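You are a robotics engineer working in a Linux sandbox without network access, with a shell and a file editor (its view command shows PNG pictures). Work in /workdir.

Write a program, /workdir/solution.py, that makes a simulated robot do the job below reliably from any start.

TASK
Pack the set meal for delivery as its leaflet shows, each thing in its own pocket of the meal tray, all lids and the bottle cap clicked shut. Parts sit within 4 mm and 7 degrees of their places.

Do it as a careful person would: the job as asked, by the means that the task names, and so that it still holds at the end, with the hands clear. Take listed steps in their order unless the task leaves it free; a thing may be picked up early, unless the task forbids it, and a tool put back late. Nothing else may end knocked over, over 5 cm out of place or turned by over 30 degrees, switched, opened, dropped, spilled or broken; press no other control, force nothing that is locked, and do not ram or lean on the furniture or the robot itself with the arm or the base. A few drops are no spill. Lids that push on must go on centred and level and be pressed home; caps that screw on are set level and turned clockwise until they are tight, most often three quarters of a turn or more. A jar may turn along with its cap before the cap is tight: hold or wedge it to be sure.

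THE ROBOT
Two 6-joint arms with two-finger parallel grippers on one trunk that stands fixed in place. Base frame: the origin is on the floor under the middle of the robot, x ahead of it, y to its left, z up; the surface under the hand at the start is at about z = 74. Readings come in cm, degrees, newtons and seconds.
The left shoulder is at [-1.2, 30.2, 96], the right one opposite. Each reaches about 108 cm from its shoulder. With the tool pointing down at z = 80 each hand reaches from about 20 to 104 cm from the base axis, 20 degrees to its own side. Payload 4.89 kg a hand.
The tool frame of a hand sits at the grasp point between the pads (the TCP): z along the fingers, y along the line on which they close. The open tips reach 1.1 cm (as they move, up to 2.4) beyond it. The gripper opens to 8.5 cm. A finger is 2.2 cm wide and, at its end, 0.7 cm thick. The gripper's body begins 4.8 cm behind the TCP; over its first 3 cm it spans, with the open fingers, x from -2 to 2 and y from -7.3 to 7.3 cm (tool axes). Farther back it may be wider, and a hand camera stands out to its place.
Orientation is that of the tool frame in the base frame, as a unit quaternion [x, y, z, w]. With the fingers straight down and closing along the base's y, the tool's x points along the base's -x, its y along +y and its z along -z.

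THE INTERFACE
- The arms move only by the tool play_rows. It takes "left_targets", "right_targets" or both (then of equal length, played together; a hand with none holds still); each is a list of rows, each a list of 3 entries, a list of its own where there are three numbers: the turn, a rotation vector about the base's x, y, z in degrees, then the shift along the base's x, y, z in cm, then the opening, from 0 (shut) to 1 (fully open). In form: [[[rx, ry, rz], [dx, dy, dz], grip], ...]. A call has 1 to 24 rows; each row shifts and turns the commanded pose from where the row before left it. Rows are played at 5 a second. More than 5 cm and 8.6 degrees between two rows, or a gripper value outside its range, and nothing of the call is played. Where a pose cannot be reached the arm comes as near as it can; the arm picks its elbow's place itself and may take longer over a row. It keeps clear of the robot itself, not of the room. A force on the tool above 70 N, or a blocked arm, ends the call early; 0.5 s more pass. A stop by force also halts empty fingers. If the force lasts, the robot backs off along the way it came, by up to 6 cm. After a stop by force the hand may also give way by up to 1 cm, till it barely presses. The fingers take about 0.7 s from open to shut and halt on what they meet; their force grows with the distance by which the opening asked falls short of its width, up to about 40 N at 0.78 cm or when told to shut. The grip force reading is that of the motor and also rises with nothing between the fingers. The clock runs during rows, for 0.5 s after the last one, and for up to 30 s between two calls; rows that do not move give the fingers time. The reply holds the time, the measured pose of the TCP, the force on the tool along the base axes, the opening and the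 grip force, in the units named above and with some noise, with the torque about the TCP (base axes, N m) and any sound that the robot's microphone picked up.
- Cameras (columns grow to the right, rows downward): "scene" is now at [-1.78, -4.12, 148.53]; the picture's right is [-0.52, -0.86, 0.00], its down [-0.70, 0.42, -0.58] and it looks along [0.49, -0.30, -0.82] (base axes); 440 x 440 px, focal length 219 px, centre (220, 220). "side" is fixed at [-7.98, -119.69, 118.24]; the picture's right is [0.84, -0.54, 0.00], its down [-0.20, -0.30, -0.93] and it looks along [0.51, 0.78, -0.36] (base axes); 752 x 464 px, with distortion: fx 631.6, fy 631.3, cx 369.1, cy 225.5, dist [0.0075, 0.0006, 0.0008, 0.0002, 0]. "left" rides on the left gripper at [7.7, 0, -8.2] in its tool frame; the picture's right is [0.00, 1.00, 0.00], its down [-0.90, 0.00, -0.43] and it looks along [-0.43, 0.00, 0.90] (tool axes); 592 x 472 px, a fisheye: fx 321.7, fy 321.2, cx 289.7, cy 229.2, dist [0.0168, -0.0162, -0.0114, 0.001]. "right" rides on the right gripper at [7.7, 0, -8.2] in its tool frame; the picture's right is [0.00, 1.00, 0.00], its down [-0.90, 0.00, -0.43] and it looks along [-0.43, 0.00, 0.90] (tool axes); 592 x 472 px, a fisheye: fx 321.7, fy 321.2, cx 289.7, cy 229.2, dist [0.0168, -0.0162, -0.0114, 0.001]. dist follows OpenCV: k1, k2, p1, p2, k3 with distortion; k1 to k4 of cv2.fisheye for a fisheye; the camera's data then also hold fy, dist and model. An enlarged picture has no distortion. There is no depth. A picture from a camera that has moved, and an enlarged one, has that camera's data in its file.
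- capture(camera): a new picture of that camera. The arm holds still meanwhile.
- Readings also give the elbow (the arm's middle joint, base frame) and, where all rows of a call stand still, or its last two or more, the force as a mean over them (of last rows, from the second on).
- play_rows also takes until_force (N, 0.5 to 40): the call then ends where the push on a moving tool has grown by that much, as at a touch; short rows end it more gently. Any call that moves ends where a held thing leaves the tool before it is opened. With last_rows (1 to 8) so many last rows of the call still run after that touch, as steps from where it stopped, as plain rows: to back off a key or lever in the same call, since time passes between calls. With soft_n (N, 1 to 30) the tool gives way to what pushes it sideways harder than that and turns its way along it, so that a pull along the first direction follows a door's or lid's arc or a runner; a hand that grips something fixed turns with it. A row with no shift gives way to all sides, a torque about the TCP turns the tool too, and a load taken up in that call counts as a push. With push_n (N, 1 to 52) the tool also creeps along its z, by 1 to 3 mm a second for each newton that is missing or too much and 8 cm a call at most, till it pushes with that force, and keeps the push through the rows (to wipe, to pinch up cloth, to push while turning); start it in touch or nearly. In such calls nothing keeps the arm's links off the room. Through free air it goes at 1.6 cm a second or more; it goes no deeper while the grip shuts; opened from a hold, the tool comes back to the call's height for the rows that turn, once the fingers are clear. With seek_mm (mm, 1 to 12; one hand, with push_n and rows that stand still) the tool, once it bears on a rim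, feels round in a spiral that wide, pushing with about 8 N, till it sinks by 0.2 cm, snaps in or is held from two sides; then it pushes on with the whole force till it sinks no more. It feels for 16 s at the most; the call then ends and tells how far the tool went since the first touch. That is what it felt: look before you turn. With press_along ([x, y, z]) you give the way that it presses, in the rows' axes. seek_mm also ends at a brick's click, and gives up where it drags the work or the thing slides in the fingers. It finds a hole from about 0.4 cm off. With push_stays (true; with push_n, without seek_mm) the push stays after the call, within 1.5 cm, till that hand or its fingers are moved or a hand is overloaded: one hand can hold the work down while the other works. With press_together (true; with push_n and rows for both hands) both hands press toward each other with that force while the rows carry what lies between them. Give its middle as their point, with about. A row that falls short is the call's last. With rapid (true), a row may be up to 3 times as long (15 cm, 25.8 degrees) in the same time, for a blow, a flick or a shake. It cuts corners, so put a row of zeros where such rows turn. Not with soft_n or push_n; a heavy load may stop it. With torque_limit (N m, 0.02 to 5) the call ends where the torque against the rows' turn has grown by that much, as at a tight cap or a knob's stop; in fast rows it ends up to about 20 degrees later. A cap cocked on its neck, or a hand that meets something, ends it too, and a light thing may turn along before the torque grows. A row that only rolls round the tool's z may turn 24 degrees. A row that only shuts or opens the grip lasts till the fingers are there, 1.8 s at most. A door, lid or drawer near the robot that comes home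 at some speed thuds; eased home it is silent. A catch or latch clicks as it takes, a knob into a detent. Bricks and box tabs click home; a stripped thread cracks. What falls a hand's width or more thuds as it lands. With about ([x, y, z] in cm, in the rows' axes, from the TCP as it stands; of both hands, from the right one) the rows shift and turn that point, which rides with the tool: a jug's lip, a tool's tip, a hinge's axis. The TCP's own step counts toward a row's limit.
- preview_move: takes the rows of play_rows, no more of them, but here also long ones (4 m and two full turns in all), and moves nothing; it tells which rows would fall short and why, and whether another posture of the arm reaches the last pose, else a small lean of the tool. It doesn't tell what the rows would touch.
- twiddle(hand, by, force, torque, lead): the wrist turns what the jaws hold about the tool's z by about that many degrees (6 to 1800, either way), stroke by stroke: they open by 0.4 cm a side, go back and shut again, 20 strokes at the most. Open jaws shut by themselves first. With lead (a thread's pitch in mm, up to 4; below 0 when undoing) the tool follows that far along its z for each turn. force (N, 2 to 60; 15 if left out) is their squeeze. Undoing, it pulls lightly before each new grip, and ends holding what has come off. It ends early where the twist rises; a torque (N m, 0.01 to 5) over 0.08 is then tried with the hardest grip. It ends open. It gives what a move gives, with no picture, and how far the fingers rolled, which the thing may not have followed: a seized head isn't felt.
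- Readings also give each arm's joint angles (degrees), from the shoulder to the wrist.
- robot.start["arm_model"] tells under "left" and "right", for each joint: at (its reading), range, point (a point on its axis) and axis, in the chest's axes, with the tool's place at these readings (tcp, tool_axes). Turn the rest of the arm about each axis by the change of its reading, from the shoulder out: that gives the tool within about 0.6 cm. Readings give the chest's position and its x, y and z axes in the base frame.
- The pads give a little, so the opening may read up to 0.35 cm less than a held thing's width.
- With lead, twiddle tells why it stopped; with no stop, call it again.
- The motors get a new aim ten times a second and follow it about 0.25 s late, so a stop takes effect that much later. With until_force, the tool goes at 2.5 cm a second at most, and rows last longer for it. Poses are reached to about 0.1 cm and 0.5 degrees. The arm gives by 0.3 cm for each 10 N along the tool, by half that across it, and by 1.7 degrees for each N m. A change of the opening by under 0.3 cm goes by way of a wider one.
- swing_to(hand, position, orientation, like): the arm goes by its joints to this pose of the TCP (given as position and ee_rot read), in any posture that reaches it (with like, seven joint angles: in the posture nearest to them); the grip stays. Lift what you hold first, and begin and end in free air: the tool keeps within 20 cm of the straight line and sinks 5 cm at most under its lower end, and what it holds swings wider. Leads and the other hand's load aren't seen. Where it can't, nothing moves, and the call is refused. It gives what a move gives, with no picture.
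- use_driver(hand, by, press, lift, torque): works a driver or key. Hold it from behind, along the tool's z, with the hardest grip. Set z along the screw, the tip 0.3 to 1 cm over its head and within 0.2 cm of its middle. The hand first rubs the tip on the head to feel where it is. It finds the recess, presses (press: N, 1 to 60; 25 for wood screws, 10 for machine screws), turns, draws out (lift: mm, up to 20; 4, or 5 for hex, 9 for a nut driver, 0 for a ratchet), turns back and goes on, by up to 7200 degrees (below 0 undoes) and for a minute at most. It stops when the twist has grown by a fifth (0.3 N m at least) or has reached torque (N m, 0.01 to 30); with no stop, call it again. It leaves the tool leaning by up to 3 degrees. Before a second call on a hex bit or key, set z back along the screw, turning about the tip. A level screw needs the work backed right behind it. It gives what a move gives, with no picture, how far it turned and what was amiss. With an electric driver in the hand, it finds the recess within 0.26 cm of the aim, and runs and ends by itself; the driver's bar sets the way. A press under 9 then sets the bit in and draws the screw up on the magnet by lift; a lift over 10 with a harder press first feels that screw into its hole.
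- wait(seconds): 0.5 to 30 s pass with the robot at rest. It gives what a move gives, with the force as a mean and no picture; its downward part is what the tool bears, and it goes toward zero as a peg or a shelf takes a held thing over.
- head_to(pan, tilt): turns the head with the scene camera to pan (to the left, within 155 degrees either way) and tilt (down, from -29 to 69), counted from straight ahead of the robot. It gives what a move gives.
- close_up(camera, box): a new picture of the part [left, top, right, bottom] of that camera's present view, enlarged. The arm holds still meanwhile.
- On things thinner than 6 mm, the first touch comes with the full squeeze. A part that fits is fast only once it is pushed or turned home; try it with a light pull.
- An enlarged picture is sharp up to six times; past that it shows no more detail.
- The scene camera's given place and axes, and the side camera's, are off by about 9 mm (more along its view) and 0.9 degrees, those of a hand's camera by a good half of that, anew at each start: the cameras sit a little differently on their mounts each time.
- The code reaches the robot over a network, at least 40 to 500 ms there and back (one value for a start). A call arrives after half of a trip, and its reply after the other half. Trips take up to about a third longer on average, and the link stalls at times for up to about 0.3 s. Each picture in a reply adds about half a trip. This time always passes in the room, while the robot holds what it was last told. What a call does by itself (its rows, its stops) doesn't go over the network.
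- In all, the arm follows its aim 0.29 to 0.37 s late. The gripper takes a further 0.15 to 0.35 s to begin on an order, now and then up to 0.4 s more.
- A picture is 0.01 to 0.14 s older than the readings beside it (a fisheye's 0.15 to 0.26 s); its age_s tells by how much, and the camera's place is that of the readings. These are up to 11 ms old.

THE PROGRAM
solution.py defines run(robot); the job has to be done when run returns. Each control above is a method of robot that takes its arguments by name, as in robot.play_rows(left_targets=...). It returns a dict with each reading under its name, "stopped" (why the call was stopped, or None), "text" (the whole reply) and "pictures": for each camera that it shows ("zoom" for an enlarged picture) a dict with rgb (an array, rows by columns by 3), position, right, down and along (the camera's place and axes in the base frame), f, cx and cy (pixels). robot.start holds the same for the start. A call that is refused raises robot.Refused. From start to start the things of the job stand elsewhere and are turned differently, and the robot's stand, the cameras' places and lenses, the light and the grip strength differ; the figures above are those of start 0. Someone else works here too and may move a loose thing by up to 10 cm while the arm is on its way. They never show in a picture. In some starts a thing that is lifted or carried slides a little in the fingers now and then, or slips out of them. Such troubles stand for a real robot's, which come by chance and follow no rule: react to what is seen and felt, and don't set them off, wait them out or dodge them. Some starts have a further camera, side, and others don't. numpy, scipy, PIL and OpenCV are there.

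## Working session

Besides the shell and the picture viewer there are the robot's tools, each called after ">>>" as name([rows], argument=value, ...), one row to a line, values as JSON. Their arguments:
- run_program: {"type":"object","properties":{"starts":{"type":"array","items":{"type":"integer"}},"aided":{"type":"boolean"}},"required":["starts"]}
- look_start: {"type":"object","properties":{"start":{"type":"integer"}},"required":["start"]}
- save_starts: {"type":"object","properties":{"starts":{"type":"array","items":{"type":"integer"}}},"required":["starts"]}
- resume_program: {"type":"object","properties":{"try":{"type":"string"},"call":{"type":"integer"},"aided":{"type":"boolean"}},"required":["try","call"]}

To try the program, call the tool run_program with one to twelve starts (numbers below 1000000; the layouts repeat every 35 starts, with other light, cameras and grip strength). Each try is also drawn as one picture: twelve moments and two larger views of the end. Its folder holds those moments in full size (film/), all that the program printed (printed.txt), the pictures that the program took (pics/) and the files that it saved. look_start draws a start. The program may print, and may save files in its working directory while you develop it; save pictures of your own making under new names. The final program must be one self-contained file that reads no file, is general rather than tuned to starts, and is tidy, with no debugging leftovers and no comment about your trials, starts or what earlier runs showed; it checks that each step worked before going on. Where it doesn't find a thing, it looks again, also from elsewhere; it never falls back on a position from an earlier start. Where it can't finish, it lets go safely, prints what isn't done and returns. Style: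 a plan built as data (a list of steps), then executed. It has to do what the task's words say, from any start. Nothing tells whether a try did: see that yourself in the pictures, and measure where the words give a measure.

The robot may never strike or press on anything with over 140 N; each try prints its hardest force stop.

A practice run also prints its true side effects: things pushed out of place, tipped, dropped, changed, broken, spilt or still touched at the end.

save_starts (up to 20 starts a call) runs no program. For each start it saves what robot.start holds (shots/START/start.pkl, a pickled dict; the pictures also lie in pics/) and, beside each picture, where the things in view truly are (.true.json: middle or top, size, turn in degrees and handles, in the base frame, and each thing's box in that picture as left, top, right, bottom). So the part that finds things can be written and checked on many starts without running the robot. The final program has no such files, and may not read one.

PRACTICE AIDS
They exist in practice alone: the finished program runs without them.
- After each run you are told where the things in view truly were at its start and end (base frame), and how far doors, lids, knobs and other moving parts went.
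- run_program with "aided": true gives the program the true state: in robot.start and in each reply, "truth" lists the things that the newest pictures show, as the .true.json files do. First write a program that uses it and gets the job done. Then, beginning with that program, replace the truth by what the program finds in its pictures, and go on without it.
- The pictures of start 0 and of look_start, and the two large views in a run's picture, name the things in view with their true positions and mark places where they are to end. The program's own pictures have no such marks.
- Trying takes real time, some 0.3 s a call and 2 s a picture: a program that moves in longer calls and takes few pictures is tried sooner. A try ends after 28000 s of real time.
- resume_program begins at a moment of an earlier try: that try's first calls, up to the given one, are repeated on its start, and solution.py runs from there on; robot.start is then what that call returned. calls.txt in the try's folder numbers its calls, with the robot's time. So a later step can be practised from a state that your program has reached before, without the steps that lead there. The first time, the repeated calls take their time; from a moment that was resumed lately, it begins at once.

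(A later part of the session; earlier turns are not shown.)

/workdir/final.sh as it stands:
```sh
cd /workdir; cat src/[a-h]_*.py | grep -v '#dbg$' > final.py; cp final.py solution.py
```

```bash
cd /workdir && sh final.sh && grep -n "note(\|dbg\|felt(\|tag(" solution.py; awk 'length>120{print FILENAME": "FNR": "length}' solution.py; python -c "import solution; print('ok')"; wc -l solution.py; cat src/h_work.py
```

```text
ok
2198 solution.py


# ---------------------------------------------------------------- the job

TRIES, STEP_TIME = 10, 900.0  # a step is given up after so many tries or seconds
ARMS_LENGTH = 60.0  # the tray is looked for this far to each side, and twice as far ahead
NEARBY = 14.0  # a thing that is not where it had been is first looked for within this distance
# The views of the tray that calibrate a camera: the hand's turn, height, lean and distance from the middle.
TRAY_VIEWS = ((0, 30, 0, 6), (-70, 14, 0, 2), (-120, 26, 0, 2), (120, 26, 12, 2), (70, 14, -10, 2))
NUDGES = ((0, 0), (0, 0), (0.12, 0.07), (-0.12, -0.07))  # along and across a seat, for one aim after another


def coverage(view, pose, points):
    """How well the camera that took this view would see the points with its hand in another pose."""
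    move = view.tool @ pose.inverse()
    points = move.carry(points)
    way = view.place - points
    return view.sample(points[None])[1][0] * np.clip((way @ move.axes[:, 2] / length(way) - 0.6) / 0.25, 0, 1)


def between_pads(tool, thing):
    """The thing's pose in the tool frame once the pads have centred and squared it."""
    across = tool.axes[:2, 1]
    squared = replace(thing, xy=thing.xy - across * ((thing.xy - tool.place[:2]) @ across),
                      yaw=thing.yaw + wrap(tool.yaw - thing.yaw, 90))
    return tool.inverse() @ squared.pose


def is_seated(pose, seat):
    """Whether a thing in this pose lies level on the bottom of its seat."""
    foot = pose.carry(seat.kind.corners())[:len(seat.hull()) // 2]
    return bool(np.abs(foot[:, 2] - seat.foot).max() < 0.25 and seat.gap(foot[:, :2]).max() < 0.45)


class Packer:
    def __init__(self, robot):
        self.link = Link(robot)
        self.arms = [Arm(self.link, hand) for hand in HANDS]
        self.room, self.out = None, list(self.arms)
        self.falls = {}  # for each kind, where one last fell
        self.tray_just_found = False

    # ---- moving

    def park(self, arm):
        side = 20 if arm.hand == "left" else -20
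        arm.opening = FULL_OPENING if arm.pose.place[2] > HIGH - 1 else arm.opening
        arm.follow(route(self.room, arm, Pose.of(lift3(arm.base[:2] + 34 * heading(side), HIGH), 0)))
        self.out.remove(arm)

    def travel(self, arm, goal):
        for other in [other for other in self.out if other is not arm]:
            self.park(other)
        self.out = [arm]
        arm.follow(route(self.room, arm, goal), rest=2)

    # ---- looking

    def look_from(self, arm, pose):
        """An empty hand's view from a pose, or from wherever it is held up on the way there."""
        with suppress(Trouble):
            self.travel(arm, arm.within_reach(pose))
            if arm.opening < FULL_OPENING:
                arm.set_opening(FULL_OPENING)
        return arm.look()

    def find_tray(self):
        """Spots the tray in the first pictures or, failing that, with the head turned to one side after another."""
        views = [arm.first_view for arm in self.arms] + [View(self.link.robot.start, "scene")]
        for pan in (0, 35, -35, 70, -70, None):
            sights = [spot_tray([view], np.array([ARMS_LENGTH, 0.0]), ARMS_LENGTH, TABLE + TRAY_TOP) for view in views]
            tray, score = max(sights, key=lambda sight: sight[1])
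            note('tray', tray.xy, tray.yaw, score)  #dbg
            if score > LEAST_TRAY_MATCH:
                return tray
            if pan is not None:
                self.link.call("head_to", pan=pan, tilt=50)
                views = [View(self.link.robot.capture(camera="scene"), "scene")]
        raise Trouble("the tray is not in sight")

    def calibrate(self, arm):
        """Views of the tray from all round give its pose, and show how the camera really sits on the hand."""
        room, known, views = self.room, self.room.tray, []
        outward = bearing(room.tray.xy - arm.base[:2])
        for turn, rise, lean, back in TRAY_VIEWS:
            place = lift3(room.tray.xy - back * heading(outward + turn), TABLE + rise)
            views.append(self.look_from(arm, Pose.of(place, outward + turn, lean)))
            if len(views) == 1:
                room.tray = spot_tray(views, room.tray.xy, 8, room.tray.top)[0]
        tray, arm.mount, share, _ = fit_tray(views, room.tray, mount=arm.mount, spans=(1.2, 0.8, 0.5, 0.25, 0.15, 0.15))
        note('calibrated', arm.hand, tray.xy, tray.yaw, arm.mount, share)  #dbg
        if any(other.calibrated for other in self.arms) and length(known.xy - tray.xy) < 0.6:
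            arm.bias, tray = lift3(known.xy - tray.xy, 0.0), known
        room.tray, arm.calibrated = tray, share > 1.5 * LEAST_AGREEMENT
        return views

    def look_over(self, cells, had, most):
        """Takes the views that add most to what has been seen of these points."""
        room, options, chosen = self.room, [], []
        arms = [arm for arm in self.arms if arm.calibrated]
        for xy in room.grid.xy[::8, ::8].reshape(-1, 2):
            for arm in arms:
                outward = bearing(xy - arm.base[:2])
                below, beyond = room.depth[room.grid.index(np.array([xy, xy + 12 * heading(outward)]))]
                farther = length(xy - arm.base[:2]) - min(length(xy - other.base[:2]) for other in arms)
                if below < -12 or beyond < -4 or length(cells[:, :2] - xy).min() > 25 or farther > 15:
                    continue
                for turn, lean in ((0, 0), (80, 0), (-80, 0), (155, 25), (-155, 25)):
                    pose = Pose.of(lift3(xy, HIGH), outward + turn, lean)
                    if arm.reaches(pose):
                        options.append((arm, pose, coverage(arm.first_view, pose, cells)))
        while options and len(chosen) < most:
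            arm, pose, cover = max(options, key=lambda option: option[2] @ 0.35 ** had)
            if cover @ 0.35 ** had < min(4.0, 0.05 * len(cells)):
                break
            had = had + cover
            chosen.append((arm, pose))
            options = [option for option in options if length(option[1].place - pose.place) > 10]
        views = []
        for arm in sorted(arms, key=lambda arm: arm not in self.out):
            poses = [pose for owner, pose in chosen if owner is arm]
            while poses:
                nearest = int(np.argmin([arm.strides(pose, ROW_SHIFT) for pose in poses]))
                views.append(self.look_from(arm, poses.pop(nearest)))
        return views

    def lacking(self):
        """The kinds, each as often as it is lacking, that are neither packed nor known to stand somewhere."""
        kinds = [KINDS[step.kind] for step in PLAN if step not in self.room.done]
        for thing in self.room.loose:
            kinds.remove(thing.kind)
        return kinds

    def spot(self, views, centre, radius, strict=False):
        """Notes the lacking things that the views show; if strict, only clear ones where the table was free."""
        room, grid = self.room, Grid(centre, radius + 10, 0.25)
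        cells = room.grid.index(grid.xy)
        allowed = (room.tray.gap(grid.xy) > 0.5) & (length(grid.xy - centre) < radius)
        allowed &= room.distances[0][cells] > 0.5 if strict else room.depth[cells] > -8
        candidates = spot_things(views, set(self.lacking()), grid, TABLE, allowed)
        room.add(choose_apart(candidates, self.lacking(), room.loose, CLEAR_MATCH if strict else LEAST_MATCH))
        note('spotted', [(t.kind.name, t.xy.round(1).tolist(), round(t.score, 2)) for t in room.loose], 'lacking', [k.name for k in self.lacking()])  #dbg

    def cells(self, centre, radius):
        room = self.room
        wanted = (room.depth > -3) & (length(room.grid.xy - centre) < radius) & (room.tray.gap(room.grid.xy) > 0)
        return lift3(room.grid.xy[::3, ::3][wanted[::3, ::3]], TABLE + 2)

    def survey(self):
        self.room = Room(self.find_tray())
        room, views = self.room, []
        for arm in self.arms:
            self.park(arm)
        arms = sorted(self.arms, key=lambda arm: length(room.tray.xy - arm.base[:2]))
        for arm in arms:
            if arm is arms[0] or length(room.tray.xy - arm.base[:2]) < 88:
                views += self.calibrate(arm)
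        room.trace_table(views)
        cells = self.cells(room.tray.xy, WORK_RADIUS - 6)
        views += self.look_over(cells, sum(coverage(view, view.tool, cells) for view in views), 18)
        for arm in arms:
            own = [view for view in views if view.camera == arm.hand]
            if own:
                arm.cast = colour_cast(own)
                for view in own:
                    view.rebalance(arm.cast)
        room.trace_table(views)
        self.spot(views, room.tray.xy, WORK_RADIUS)
        room.trace_table(views)
        room.carve(views, [arm.base for arm in arms])
        dump_room(self)  #dbg

    def search(self, centre, radius, strict=False):
        cells = self.cells(centre, radius)
        views = self.look_over(cells, np.zeros(len(cells)), 18 if radius > NEARBY else 4)
        self.spot(views, centre, radius, strict)
        return views

    def look_round(self, centre):
        """Close views of a place from all sides."""
        arms = [arm for arm in self.arms if arm.calibrated]
        arm = min(arms, key=lambda arm: length(centre - arm.base[:2]) - 10 * (arm in self.out))
        outward, views = bearing(centre - arm.base[:2]), []
        for turn, lean in ((-145, 0), (-72, 0), (0, 0), (72, 0), (145, 0)):
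            pose = arm.within_reach(Pose.of(lift3(centre, TABLE + 16), outward + turn, lean))
            views.append(self.look_from(arm, pose.at_height(max(pose.place[2], self.room.passing_heights(arm, pose)))))
        return views

    def hide_things(self, view, tray):
        """Leaves the meal's things out of a view, the packed ones where they would be in this tray."""
        room = copy(self.room)
        room.tray = tray
        for thing in room.packed + room.loose:
            view.hide(thing.kind, thing.pose, 0.05)
        return view

    def track_tray(self, arm, view, focus):
        """Measures the tray anew; says whether it is known from here, and else goes to look for it from above."""
        room, views = self.room, []
        tray, _, share, count = fit_tray([self.hide_things(view, room.tray)], room.tray, focus)
        note('  tray', tray.xy - room.tray.xy, round(tray.yaw - room.tray.yaw, 2), round(share, 2), count)  #dbg
        known, self.tray_just_found = self.tray_just_found, False
        if share > LEAST_AGREEMENT and count > 15:
            room.tray, known = tray, True
        if known:
            return True
        for turn in (-60, 60, 0, -120, 120):
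            yaw = bearing(room.tray.xy - arm.base[:2]) + turn
            self.travel(arm, arm.within_reach(Pose.of(lift3(room.tray.xy + 2 * heading(yaw), TABLE + 24), yaw)))
            views.append(arm.look())
            if len(views) > 1:
                rough = spot_tray(views, room.tray.xy, 14, room.tray.top)[0]
                cleared = [self.hide_things(deepcopy(view), rough) for view in views]
                tray, _, share, count = fit_tray(cleared, rough, spans=(1.2, 0.8, 0.5, 0.25, 0.15))
                note('!! tray sought', tray.xy - room.tray.xy, round(tray.yaw - room.tray.yaw, 2), round(share, 2), count)  #dbg
                if share > LEAST_AGREEMENT and count > 80:
                    room.tray, self.tray_just_found = tray, True
                    return False
        raise Trouble("the tray was not found again")

    # ---- handling

    def measure(self, arm, thing, wary):
        """Measures a loose thing from close by, and returns how far it stands from where it was believed to be."""
        view = arm.look()
        seen = fit_standing(view, thing, 2.6, 8.0)
        tag('pick', thing, seen)  #dbg
        shift, upturned = length(seen.xy - thing.xy), shows_hollow([view], thing.kind, seen.pose)
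        if seen.score < LEAST_FIT or upturned or (wary or shift > 1.0) and not fills_its_place(view, seen):
            self.room.loose.remove(thing)
            raise Missing(f"the {thing.kind.name} was not standing where it had been", thing.kind, thing.xy)
        thing.xy, thing.yaw = seen.xy, seen.yaw
        return shift

    def slide(self, thing, arm, pose, shift):
        """Presses the shut fingers on a thing and draws it over the table."""
        note('== slide', thing.kind.name, arm.hand, pose.place, pose.yaw, pose.lean, shift)  #dbg
        arm.opening = FULL_OPENING
        self.travel(arm, arm.within_reach(pose.raised(4.0)))
        if self.measure(arm, thing, True) < 1.0:
            arm.set_opening(0.0)
            arm.follow([pose.raised(1.0)], 1.5)
            if arm.lower(pose.place[2] - 1.0, 3.0, 0.25):
                felt('touched', arm, pose)  #dbg
                arm.play(arm.rows_through([arm.pose.shifted(shift)], 0.6), push_n=7.0, press_along=[0, 0, -1])
            felt('slid', arm, pose)  #dbg
            arm.follow([arm.within_reach(arm.pose.raised(4.0))])
            self.room.loose.remove(thing)
            self.search(thing.xy + shift[:2], NEARBY)

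    def pick(self, grasp, wary):
        """Grips a thing; returns False if it stands elsewhere than believed, so that the grasp needs a new plan."""
        arm, thing = grasp.arm, grasp.thing
        arm.opening = grasp.opening
        self.travel(arm, (thing.pose @ grasp.pose).raised(grasp.rise))
        if self.measure(arm, thing, wary) > 1.0:
            return False
        if self.grip(grasp):
            return True
        self.room.loose.remove(thing)
        raise Missing(f"the {thing.kind.name} was not gripped", thing.kind, thing.xy)

    def grip(self, grasp):
        """Goes down round the thing and shuts the fingers; says whether they hold it, else backs off."""
        arm, thing, goal = grasp.arm, grasp.thing, grasp.thing.pose @ grasp.pose
        arm.settle(goal.at_height(arm.pose.place[2]), 0.15)
        if not arm.lower(goal.place[2] + 0.05, 6.0, 0.5):
            arm.settle(goal, 0.15)
            arm.set_opening(0.0)
            note('  gripped', arm.width, grasp.span, arm.force, (goal.inverse() @ arm.pose).place)  #dbg
            if abs(arm.width - grasp.span) < 0.45:
                arm.load = Load(thing.kind, between_pads(arm.pose, thing), arm.width)
                self.room.loose.remove(thing)
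                return True
            arm.set_opening(max(grasp.opening, arm.width + 0.5))
        arm.follow([goal.raised(grasp.rise)])
        return False

    def lookout(self, arm, goal):
        """A pose over the goal from which the camera sees the seat, past the load or through it."""
        kind = arm.load.kind
        wide = kind.narrow
        for rise in np.arange(1.5 if kind.see_through else 3.0, 12, 1.5):
            if kind.see_through:
                shifts = [(0.0, 0.0)]
            elif kind.width:
                shifts = [(0.0, side * (1.3 * wide + 0.6)) for side in (1, -1)]
            else:
                shifts = [(max(wide + 0.3 - rise * np.tan(np.radians(36 - goal.lean)), 0.0), 0.0)]
            poses = [goal.shifted(lift3(turn2(goal.yaw) @ shift, kind.sink + rise)) for shift in shifts]
            for pose in sorted(poses, key=lambda pose: length(pose.place[:2] - self.room.tray.xy)):
                if arm.reaches(pose) and self.room.clearance(arm, pose, arm.width, arm.load) > SAG:
                    return pose
        return arm.within_reach(goal.raised(kind.sink + 5.0))

    def aim(self, arm, step, nudge):
        """Measures the load and its seat in one picture; returns the tool's pose that seats it, or None if unsure."""
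        room, load = self.room, arm.load
        seat = room.seat(step)
        stand, cost = best_release(room, arm, load, seat)
        if cost == np.inf:
            raise Trouble(f"the {step.kind} cannot be put in place as it is held")
        self.travel(arm, self.lookout(arm, stand @ load.pose.inverse()))
        view, expected = arm.look(), arm.pose @ load.pose
        pose, score = fit_held(view, load.kind, expected)
        if score < LEAST_FIT:
            raise Trouble(f"the {step.kind} does not sit properly in the fingers")
        load.pose = arm.pose.inverse() @ pose
        view.hide(load.kind, pose, 0.1)
        below = step.onto and fit_standing(view, room.seat(Step(step.onto)), 0.3, 2.0)
        if step.onto: tag('below', room.seat(Step(step.onto)), below)  #dbg
        slid = length(pose.carry(load.kind.corners()) - expected.carry(load.kind.corners())).max() > 0.8
        if not self.track_tray(arm, view, seat.xy) or slid:
            return None
        target = below if below and below.score > LEAST_FIT else room.seat(step)
        target = replace(seat, xy=target.xy + turn2(target.yaw) @ nudge,
                         yaw=target.yaw + bearing(stand.axes[:2, 0]) - seat.yaw)
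        return target.pose @ load.pose.inverse()

    def insert(self, arm, step, goal):
        """Lowers the load into its seat and presses a lid till it clicks; says whether it went home, else backs off."""
        kind, floor, clicks = arm.load.kind, goal.place[2], self.link.clicks

        def short():
            return arm.pose.place[2] - floor

        def home():
            return self.link.clicks > clicks if step.onto else short() < 0.25

        hover = goal.raised(kind.sink + 0.3)
        arm.follow([goal.at_height(arm.pose.place[2]), hover], 2.0, 0)
        arm.settle(hover, 0.05)
        felt('hover', arm, goal)  #dbg
        arm.lower(floor - 0.5, min(12.0, 65 / kind.length), 0.25)
        felt('lowered', arm, goal)  #dbg
        if short() > kind.sink - 0.3 and kind.length < 7:
            arm.play([STILL] * 2, push_n=15.0, seek_mm=3.0, press_along=[0, 0, -1])
            felt('sought', arm, goal)  #dbg
        if (home() or short() > -0.2) and short() < kind.sink - 0.3:
            for force in (20.0, 32.0) if step.onto else (10.0,):
                if not home():
                    arm.lower(floor - 0.3 - 0.03 * force, force, 0.2)
                    felt('pressed', arm, goal)  #dbg
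            if home() or abs(short()) < (0.2 if step.onto else 0.3 if kind.length > 7 else 0.45):
                return True
        arm.follow([arm.pose.at_height(floor + kind.sink + 1.0)], 1.0, 0)
        return False

    def release(self, arm, gap, rise):
        """Opens the fingers by this gap on each side and draws the hand straight up."""
        arm.load = None
        arm.set_opening(min(arm.width + 2 * gap, FULL_OPENING))
        arm.follow([arm.within_reach(arm.pose.raised(rise))], 1.5, 2)

    def place(self, arm, step):
        clicks = self.link.clicks
        for nudge in NUDGES:
            goal = self.aim(arm, step, nudge)
            if goal and self.insert(arm, step, goal):
                break
        else:
            print(f"{step}: it would not go home, and is gripped anew")
            return self.move_nearer(arm, self.room.seat(step))
        seat, deep = self.room.seat(step), arm.pose.place[2] < goal.place[2] + 0.25
        self.release(arm, RELEASE_GAP, look_rise(seat.kind))
        seen = fit_standing(arm.look(), seat, 0.8, 6.0)
        tag('placed', seat, seen)  #dbg
        if not (self.link.clicks > clicks if step.onto else deep and seen.score > LEAST_FIT):
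            raise Missing(f"the {step.kind} may not be in its place", seat.kind, seat.xy, True)
        self.room.done.append(step)

    def set_down(self, arm, stops):
        """Leaves the load on the table, at the first of these places, and returns it as it then stands."""
        load, stop = arm.load, next(stops, None)
        if not stop:
            raise Trouble(f"there is no free place for the {load.kind.name}")
        goal = stop.pose @ load.pose.inverse()
        note('  set down at', stop.xy, stop.yaw)  #dbg
        self.travel(arm, goal.raised(2.0))
        arm.lower(goal.place[2] - 1.0, 4.0, 0.25)
        felt('set down', arm, goal)  #dbg
        self.release(arm, 0.7, look_rise(load.kind))
        return stop

    def let_go(self, arm, seat):
        """Frees the hand after a mishap: a load goes onto the table nearby, and the fingers leave what they touch."""
        with suppress(Trouble):
            if arm.load:
                self.set_down(arm, stopovers(self.room, arm, arm.load, arm.pose.place[:2], seat))
                return
        with suppress(Trouble):
            if arm.load:
                arm.lower(TABLE, 4.0, 0.5)
            self.release(arm, 0.5, 6.0)

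    @contextmanager
    def carrying(self, arm, seat):
        """Whatever goes wrong with a load leaves the hand free and the thing to be looked for."""
        try:
            yield
        except Missing:
            raise
        except MISHAPS as trouble:
            note('!!', trouble, arm.pose.place, arm.width)  #dbg
            behind = 0 if arm.load else 7.0 * arm.course
            self.let_go(arm, seat)
            raise Missing(str(trouble), seat.kind, arm.pose.place[:2] - behind, True) from trouble

    def move_nearer(self, arm, seat):
        """Leaves the load on the table where one grasp will do to pack it."""
        stops = stopovers(self.room, arm, arm.load, arm.pose.place[:2], seat)
        handy = (stop for stop in stops if best_grasp(self.room, self.arms, stop, seat))
        self.room.loose.append(self.set_down(arm, handy))

    def make_way(self, thing):
        """Slides a thing that no grasp reaches to where one does or, failing that, takes its nearest neighbour away."""
        room, rim = self.room, thing.hull()[:, :2]
        slide = best_slide(room, self.arms, thing)
        if slide:
            return self.slide(thing, *slide)
        near = [other for other in room.loose if other is not thing and other.gap(rim).min() < NEIGHBOURHOOD]
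        grasps = (best_grasp(room, self.arms, other) for other in sorted(near, key=lambda other: other.gap(rim).min()))
        grasp = next(filter(None, grasps), None)
        if not grasp:
            raise OutOfReach(f"the {thing.kind.name} is out of reach")
        arm, seat = grasp.arm, room.seat(room.steps_for(grasp.thing.kind)[0])
        note('== clear', seat.kind.name, 'from', thing.kind.name)  #dbg
        if self.pick(grasp, False):
            with self.carrying(arm, seat):
                stops = stopovers(room, arm, arm.load, grasp.thing.xy, seat)
                room.loose.append(self.set_down(arm, (stop for stop in stops if stop.gap(rim).min() > NEIGHBOURHOOD)))

    def locate(self, kind, centre, enough):
        """The pose of a fallen thing, or None. It is looked for about the place, then wherever it may have got to."""
        room, known, sights = self.room, list(self.room.loose), []

        def examine(place):
            sights.append(find_fallen(self.look_round(place), kind, place, known + room.packed))
            return sights[-1][1] > enough

        if not examine(centre) and not (sights[0][1] > LEAST_SURENESS and examine(sights[0][0].place[:2])):
            views = self.search(centre, ROLLING_RANGE, strict=True)
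            standing = [thing.xy for thing in room.loose if thing.kind is kind and thing not in known]
            room.loose = known
            note('  strays', [s.round(1).tolist() for s in standing + room.strays(views, kind, centre)])  #dbg
            halves = room.tray.to_base(np.outer((-0.25, 0.25), (TRAY_SIZE[0], 0)))
            places = room.strays(views, kind, centre)[:3] + [half for half in halves if length(half - centre) < 25]
            any(examine(place) for place in standing + sorted(places, key=lambda place: length(place - centre)))
        pose, sureness = max(sights, key=lambda sight: sight[1])
        return pose if sureness > LEAST_SURENESS else None

    def rescue(self, kind, pose, seat):
        """Stands a fallen thing on the table, or brings it one move nearer to that; returns where it is then."""
        room, arms = self.room, self.arms
        grasp = rescue_grasp(room, arms, kind, pose) or rescue_grasp(room, arms, *as_it_rests(kind, pose))
        if not grasp:
            raise Missing(f"the {kind.name} has fallen where it cannot be gripped", kind, pose.place[:2], True)
        arm, goal, load, opening = grasp
        note('  rescue', arm.hand, goal.place, 'yaw %.0f lean %.0f roll %.2f' % (goal.yaw, goal.lean, goal.axes[2, 1]), load.span, opening, 'AS IT RESTS' * (load.kind is not kind))  #dbg

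        def useful(stop):
            rest = stop.pose @ (goal @ load.pose).inverse() @ pose
            return best_grasp(room, arms, stop, seat) if rest.axes[2, 2] > 0.9 else rescue_grasp(room, arms, kind, rest)

        above = goal.shifted(-look_rise(kind) * goal.axes[:, 2])
        self.travel(arm, arm.within_reach(above.raised(3.0)))
        arm.opening = opening
        arm.follow([above], rest=4)
        arm.look()  #dbg
        if arm.feel(goal, 5.0, 0.3):
            arm.follow([arm.pose.raised(0.1)])
        arm.set_opening(0.0)
        felt('rescued w %.2f' % arm.width, arm, goal)  #dbg
        with self.carrying(arm, seat):
            if abs(arm.width - load.span) > 0.6:
                raise Trouble(f"the fallen {kind.name} was not gripped")
            arm.load = Load(load.kind, arm.pose.inverse() @ goal @ load.pose, arm.width)
            arm.follow([arm.pose.raised(2.5)], 0.8, 0)
            arm.look()  #dbg
            return self.set_down(arm, filter(useful, stopovers(room, arm, arm.load, arm.pose.place[:2], seat))).xy

    def recover(self, kind, centre, enough):
        """Finds a thing that has fallen, and moves it till it is seen to stand on the table or to sit in its place."""
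        room, step = self.room, self.room.steps_for(kind)[0]
        for _ in range(5):
            pose = self.locate(kind, centre, enough)
            if not pose:
                return
            if is_seated(pose, room.seat(step)):
                return room.done.append(step)
            on_table = pose.place[2] < TABLE + 0.5 and room.tray.gap(pose.place[:2]) > 0
            if on_table and pose.axes[2, 2] > np.cos(np.radians(8)):
                return room.loose.append(Thing(kind, pose.place[:2], float(bearing(pose.axes[:2, 0])), TABLE))
            centre, enough = self.rescue(kind, pose, room.seat(step)), LEAST_SURENESS

    def attempt(self, step, wary):
        """Packs the step's thing or, if no single grasp will do for that, moves it to a better place."""
        room, seat = self.room, self.room.seat(step)
        things = [thing for thing in room.loose if thing.kind is seat.kind]
        direct = [grasp for grasp in (best_grasp(room, self.arms, thing, seat) for thing in things) if grasp]
        grasps = direct or [grasp for grasp in (best_grasp(room, self.arms, thing) for thing in things) if grasp]
        if not grasps:
            return self.make_way(things[0])
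        grasp = min(grasps, key=lambda grasp: grasp.cost + 0.3 * (grasp.arm not in self.out))
        arm = grasp.arm
        note('==', step, 'RELAY' * (not direct), arm.hand, 'lean %.0f' % grasp.pose.lean, 'turn %.0f' % grasp.pose.yaw, grasp.pose.place, 'cost %.2f' % grasp.cost, 't', self.link.reading['time_s'])  #dbg
        if self.pick(grasp, wary):
            with self.carrying(arm, seat):
                if direct:
                    self.place(arm, step)
                else:
                    self.move_nearer(arm, seat)

    def carry_out(self, step):
        """Tries a step till it is done. A lost thing is looked for where it was last, and then everywhere."""
        room, kind, lost = self.room, KINDS[step.kind], None
        deadline = self.link.reading["time_s"] + STEP_TIME
        for count in range(TRIES):
            try:
                if lost and lost.kind in self.lacking() and (lost.fallen or count > 1):
                    self.recover(lost.kind, lost.xy, max(1.0 - 0.1 * count, LEAST_SURENESS))
                    if step in room.done:
                        return
                if lost and lost.kind in self.lacking():
                    self.search(lost.xy, NEARBY)
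                lost = None
                if all(thing.kind is not kind for thing in room.loose):
                    self.search(room.tray.xy, WORK_RADIUS)
                if all(thing.kind is not kind for thing in room.loose):
                    raise Missing(f"the {step.kind} is not in sight", kind, self.falls.get(kind, room.tray.xy), True)
                self.attempt(step, count == 0)
            except MISHAPS as trouble:
                print(f"{step}: {trouble}")
                note('!!', trouble)  #dbg
                if isinstance(trouble, OutOfReach):
                    return
                lost = trouble if isinstance(trouble, Missing) else lost
                if lost and lost.fallen:
                    self.falls[lost.kind] = lost.xy
            if step in room.done or self.link.reading["time_s"] > deadline:
                return

    def work_through(self, plan):
        """Carries out the steps that are still to do, but presses no lid onto a thing that is not packed."""
        for step in plan:
            if step not in self.room.done and (not step.onto or Step(step.onto) in self.room.done):
                self.carry_out(step)


def run(robot):
    packer = Packer(robot)
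    try:
        packer.survey()
        packer.work_through(PLAN)
        if len(packer.room.done) < len(PLAN):
            packer.room.loose.clear()
            packer.work_through(PLAN)
        for arm in list(packer.out):
            packer.park(arm)
    except MISHAPS as trouble:
        print(f"Stopped: {trouble}")
    left = [str(step) for step in PLAN if not packer.room or step not in packer.room.done]
    print("Not done: " + ", ".join(left) if left else "The meal is packed.")
```

>>> run_program(starts=[126,127,249,257])

```text
start 126: the program ran to its end; ended at 867 s after 410 calls; force stops 0; side effects: none; picture: runs/030_start126/film.png
truly, at the start (base frame, cm): meal tray middle [45.9, -41.5, 74.8], turned -177.0 degrees; kimchi cup middle [40.7, -13.7, 75.9], turned -90.0 degrees; pickled radish cup middle [32.4, -21.6, 75.9], turned -78.0 degrees; spinach cup middle [76.5, -11.5, 75.9], turned -61.0 degrees; braised bean cup middle [49.6, -11.6, 75.9], turned -117.0 degrees; carrot salad cup middle [32.5, -8.6, 75.9], turned 35.0 degrees; rice tub middle [57.7, -62.1, 75.9], turned -102.0 degrees; rolled omelette tub middle [40.7, -82.5, 75.9], turned 59.0 degrees; foil rice roll middle [32.2, -68.3, 75.9], turned -120.0 degrees; yoghurt drink middle [30.5, 0.4, 77.7], turned -111.0 degrees; soy sauce bottle middle [26.1, -19.4, 76.5], turned 138.0 degrees; seaweed packet middle [31.4, -80.6, 76.2], turned 0.0 degrees; cutlery box middle [67.7, -77.5, 75.1], turned 143.0 degrees; round lid middle [45.5, -21.1, 74.5], turned -1.0 degrees; round lid middle [53.9, -21.5, 74.5], turned -86.0 degrees; round lid middle [62.0, -11.5, 74.5], turned -109.0 degrees
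truly, at the end (base frame, cm): meal tray middle [46.0, -41.4, 74.8], turned -177.0 degrees; kimchi cup middle [57.3, -49.7, 76.3], turned -132.0 degrees; pickled radish cup middle [49.9, -50.2, 76.3], turned -115.0 degrees; spinach cup middle [42.9, -50.4, 76.3], turned 81.0 degrees; braised bean cup middle [35.8, -50.8, 76.3], turned 166.0 degrees; carrot salad cup middle [34.5, -43.4, 76.3], turned -42.0 degrees; rice tub middle [55.0, -42.3, 76.3], turned 3.0 degrees; rolled omelette tub middle [43.4, -42.8, 76.3], turned -177.0 degrees; foil rice roll middle [52.9, -35.5, 76.3], turned 3.0 degrees; yoghurt drink middle [42.3, -36.1, 78.1], turned -158.0 degrees; soy sauce bottle middle [37.5, -36.4, 76.9], turned 101.0 degrees; seaweed packet middle [33.2, -36.0, 76.6], turned -178.0 degrees; cutlery box middle [48.5, -30.8, 75.5], turned -177.0 degrees; round lid middle [57.3, -49.7, 77.9], turned -38.0 degrees; round lid middle [42.9, -50.4, 77.9], turned -138.0 degrees; round lid middle [34.5, -43.4, 77.9], turned -156.0 degrees
beans into its pocket: the beans slipped out of the fingers
rice into its pocket: the rice slipped out of the fingers
roll into its pocket: the roll slipped out of the fingers
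The meal is packed.

start 127: the program ran to its end; ended at 1055 s after 423 calls; force stops 0; side effects: none; picture: runs/030_start127/film.png
truly, at the start (base frame, cm): meal tray middle [65.2, -11.5, 74.8], turned -133.0 degrees; kimchi cup middle [26.9, 7.4, 75.9], turned 65.0 degrees; pickled radish cup middle [42.7, -7.1, 75.9], turned -72.0 degrees; spinach cup middle [50.1, 12.7, 75.9], turned 146.0 degrees; braised bean cup middle [47.7, 0.7, 75.9], turned -12.0 degrees; carrot salad cup middle [36.6, -0.1, 75.9], turned 55.0 degrees; rice tub middle [90.5, -19.4, 75.9], turned -42.0 degrees; rolled omelette tub middle [89.4, -43.5, 75.9], turned -56.0 degrees; foil rice roll middle [75.0, -37.0, 75.9], turned -44.0 degrees; yoghurt drink middle [34.5, 10.2, 77.7], turned 139.0 degrees; soy sauce bottle middle [44.7, 8.7, 76.5], turned 91.0 degrees; seaweed packet middle [80.9, -48.0, 76.2], turned -14.0 degrees; cutlery box middle [96.9, -16.0, 75.1], turned 133.0 degrees; round lid middle [56.2, 6.0, 74.5], turned 145.0 degrees; round lid middle [63.3, 13.2, 74.5], turned -46.0 degrees; round lid middle [54.9, 18.9, 74.5], turned -47.0 degrees
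truly, at the end (base frame, cm): meal tray middle [65.2, -11.4, 74.8], turned -134.0 degrees; kimchi cup middle [79.2, -9.7, 76.3], turned 71.0 degrees; pickled radish cup middle [74.2, -15.1, 76.3], turned -107.0 degrees; spinach cup middle [69.3, -20.2, 76.3], turned 134.0 degrees; braised bean cup middle [64.3, -25.5, 76.3], turned -26.0 degrees; carrot salad cup middle [58.1, -20.8, 76.3], turned 23.0 degrees; rice tub middle [72.5, -5.9, 76.3], turned 46.0 degrees; rolled omelette tub middle [64.4, -14.2, 76.3], turned 46.0 degrees; foil rice roll middle [66.2, -2.5, 76.3], turned 47.0 degrees; yoghurt drink middle [58.9, -10.1, 78.1], turned 135.0 degrees; soy sauce bottle middle [55.5, -13.6, 76.9], turned 139.0 degrees; seaweed packet middle [52.3, -16.3, 76.6], turned 48.0 degrees; cutlery box middle [59.7, -2.1, 75.5], turned 46.0 degrees; round lid middle [64.3, -25.5, 77.9], turned 122.0 degrees; round lid middle [58.1, -20.8, 77.9], turned -78.0 degrees; round lid middle [74.2, -15.1, 77.9], turned -71.0 degrees
radish into its pocket: the radish slipped out of the fingers
cup lid onto carrot: the cup lid slipped out of the fingers
The meal is packed.

start 249: the program ran to its end; ended at 849 s after 386 calls; force stops 0; side effects: none; picture: runs/030_start249/film.png
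truly, at the start (base frame, cm): meal tray middle [73.9, -4.0, 74.8], turned -95.0 degrees; kimchi cup middle [65.7, 26.3, 75.9], turned -90.0 degrees; pickled radish cup middle [53.4, 7.8, 75.9], turned -88.0 degrees; spinach cup middle [55.6, 35.5, 75.9], turned 46.0 degrees; braised bean cup middle [64.8, 17.7, 75.9], turned -95.0 degrees; carrot salad cup middle [56.9, 21.6, 75.9], turned 120.0 degrees; rice tub middle [76.0, -29.4, 75.9], turned -88.0 degrees; rolled omelette tub middle [100.0, -33.6, 75.9], turned -147.0 degrees; foil rice roll middle [56.7, -32.8, 75.9], turned -105.0 degrees; yoghurt drink middle [91.2, 30.9, 77.7], turned -42.0 degrees; soy sauce bottle middle [57.4, 28.2, 76.5], turned -179.0 degrees; seaweed packet middle [65.3, -41.6, 76.2], turned -122.0 degrees; cutlery box middle [85.4, -33.2, 75.1], turned -100.0 degrees; round lid middle [74.5, 22.8, 74.5], turned 48.0 degrees; round lid middle [84.9, 16.7, 74.5], turned 89.0 degrees; round lid middle [83.4, 28.6, 74.5], turned -81.0 degrees
truly, at the end (base frame, cm): meal tray middle [74.0, -4.0, 74.8], turned -95.0 degrees; kimchi cup middle [83.8, 6.0, 76.3], turned -105.0 degrees; pickled radish cup middle [83.3, -1.2, 76.3], turned -90.0 degrees; spinach cup middle [82.6, -8.4, 76.3], turned 131.0 degrees; braised bean cup middle [82.0, -15.6, 76.3], turned -130.0 degrees; carrot salad cup middle [74.4, -15.7, 76.3], turned 114.0 degrees; rice tub middle [76.1, 5.0, 76.3], turned 85.0 degrees; rolled omelette tub middle [75.2, -6.6, 76.3], turned 85.0 degrees; foil rice roll middle [69.3, 3.6, 76.3], turned -95.0 degrees; yoghurt drink middle [68.3, -7.1, 78.1], turned -66.0 degrees; soy sauce bottle middle [67.9, -11.6, 76.9], turned 116.0 degrees; seaweed packet middle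 [67.0, -15.9, 76.6], turned -97.0 degrees; cutlery box middle [63.8, -0.1, 75.5], turned -95.0 degrees; round lid middle [82.6, -8.4, 77.9], turned 143.0 degrees; round lid middle [74.4, -15.7, 77.9], turned 65.0 degrees; round lid middle [82.0, -15.6, 77.9], turned 25.0 degrees
radish into its pocket: the radish was not standing where it had been
The meal is packed.

start 257: the program ran to its end; ended at 640 s after 318 calls; force stops 0; side effects: none; picture: runs/030_start257/film.png
truly, at the start (base frame, cm): meal tray middle [47.5, -38.1, 74.8], turned -92.0 degrees; kimchi cup middle [40.9, -6.5, 75.9], turned -165.0 degrees; pickled radish cup middle [27.5, -32.0, 75.9], turned 44.0 degrees; spinach cup middle [49.5, -5.9, 75.9], turned -98.0 degrees; braised bean cup middle [42.5, -14.4, 75.9], turned -87.0 degrees; carrot salad cup middle [30.2, -10.4, 75.9], turned -139.0 degrees; rice tub middle [49.0, -65.8, 75.9], turned -90.0 degrees; rolled omelette tub middle [42.3, -77.6, 75.9], turned -88.0 degrees; foil rice roll middle [31.3, -64.0, 75.9], turned -130.0 degrees; yoghurt drink middle [69.7, 0.9, 77.7], turned -27.0 degrees; soy sauce bottle middle [31.8, -3.7, 76.5], turned 113.0 degrees; seaweed packet middle [28.2, -80.6, 76.2], turned -6.0 degrees; cutlery box middle [66.2, -68.9, 75.1], turned 158.0 degrees; round lid middle [73.2, -14.3, 74.5], turned 83.0 degrees; round lid middle [49.9, -14.1, 74.5], turned -94.0 degrees; round lid middle [59.8, -6.9, 74.5], turned -71.0 degrees
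truly, at the end (base frame, cm): meal tray middle [47.6, -38.1, 74.8], turned -92.0 degrees; kimchi cup middle [57.1, -27.7, 76.3], turned 163.0 degrees; pickled radish cup middle [56.7, -34.8, 76.3], turned 92.0 degrees; spinach cup middle [56.4, -42.1, 76.3], turned -140.0 degrees; braised bean cup middle [56.2, -49.3, 76.3], turned -129.0 degrees; carrot salad cup middle [48.5, -49.8, 76.3], turned 159.0 degrees; rice tub middle [49.4, -29.2, 76.3], turned 88.0 degrees; rolled omelette tub middle [48.9, -40.8, 76.3], turned -92.0 degrees; foil rice roll middle [42.6, -30.6, 76.3], turned -92.0 degrees; yoghurt drink middle [42.0, -41.4, 78.1], turned -69.0 degrees; soy sauce bottle middle [41.8, -46.0, 76.9], turned 1.0 degrees; seaweed packet middle [41.1, -50.2, 76.6], turned 88.0 degrees; cutlery box middle [37.3, -34.6, 75.5], turned -92.0 degrees; round lid middle [48.5, -49.8, 77.9], turned 91.0 degrees; round lid middle [57.1, -27.7, 77.9], turned -117.0 degrees; round lid middle [56.4, -42.1, 77.9], turned -103.0 degrees
The meal is packed.
```

```bash
cd /workdir && cmp solution.py final.py && ls runs | tail -6 && ls runs/030_start127 runs/030_start127/film
```

```text
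029_start90
029_start91
030_start126
030_start127
030_start249
030_start257
runs/030_start127:
calls.txt
film
film.png
pics
printed.txt
solution.py

runs/030_start127/film:
00_0s.png
01_31s.png
02_80s.png
03_105s.png
04_173s.png
05_224s.png
06_341s.png
07_428s.png
08_592s.png
09_738s.png
10_960s.png
11_1055s.png
```

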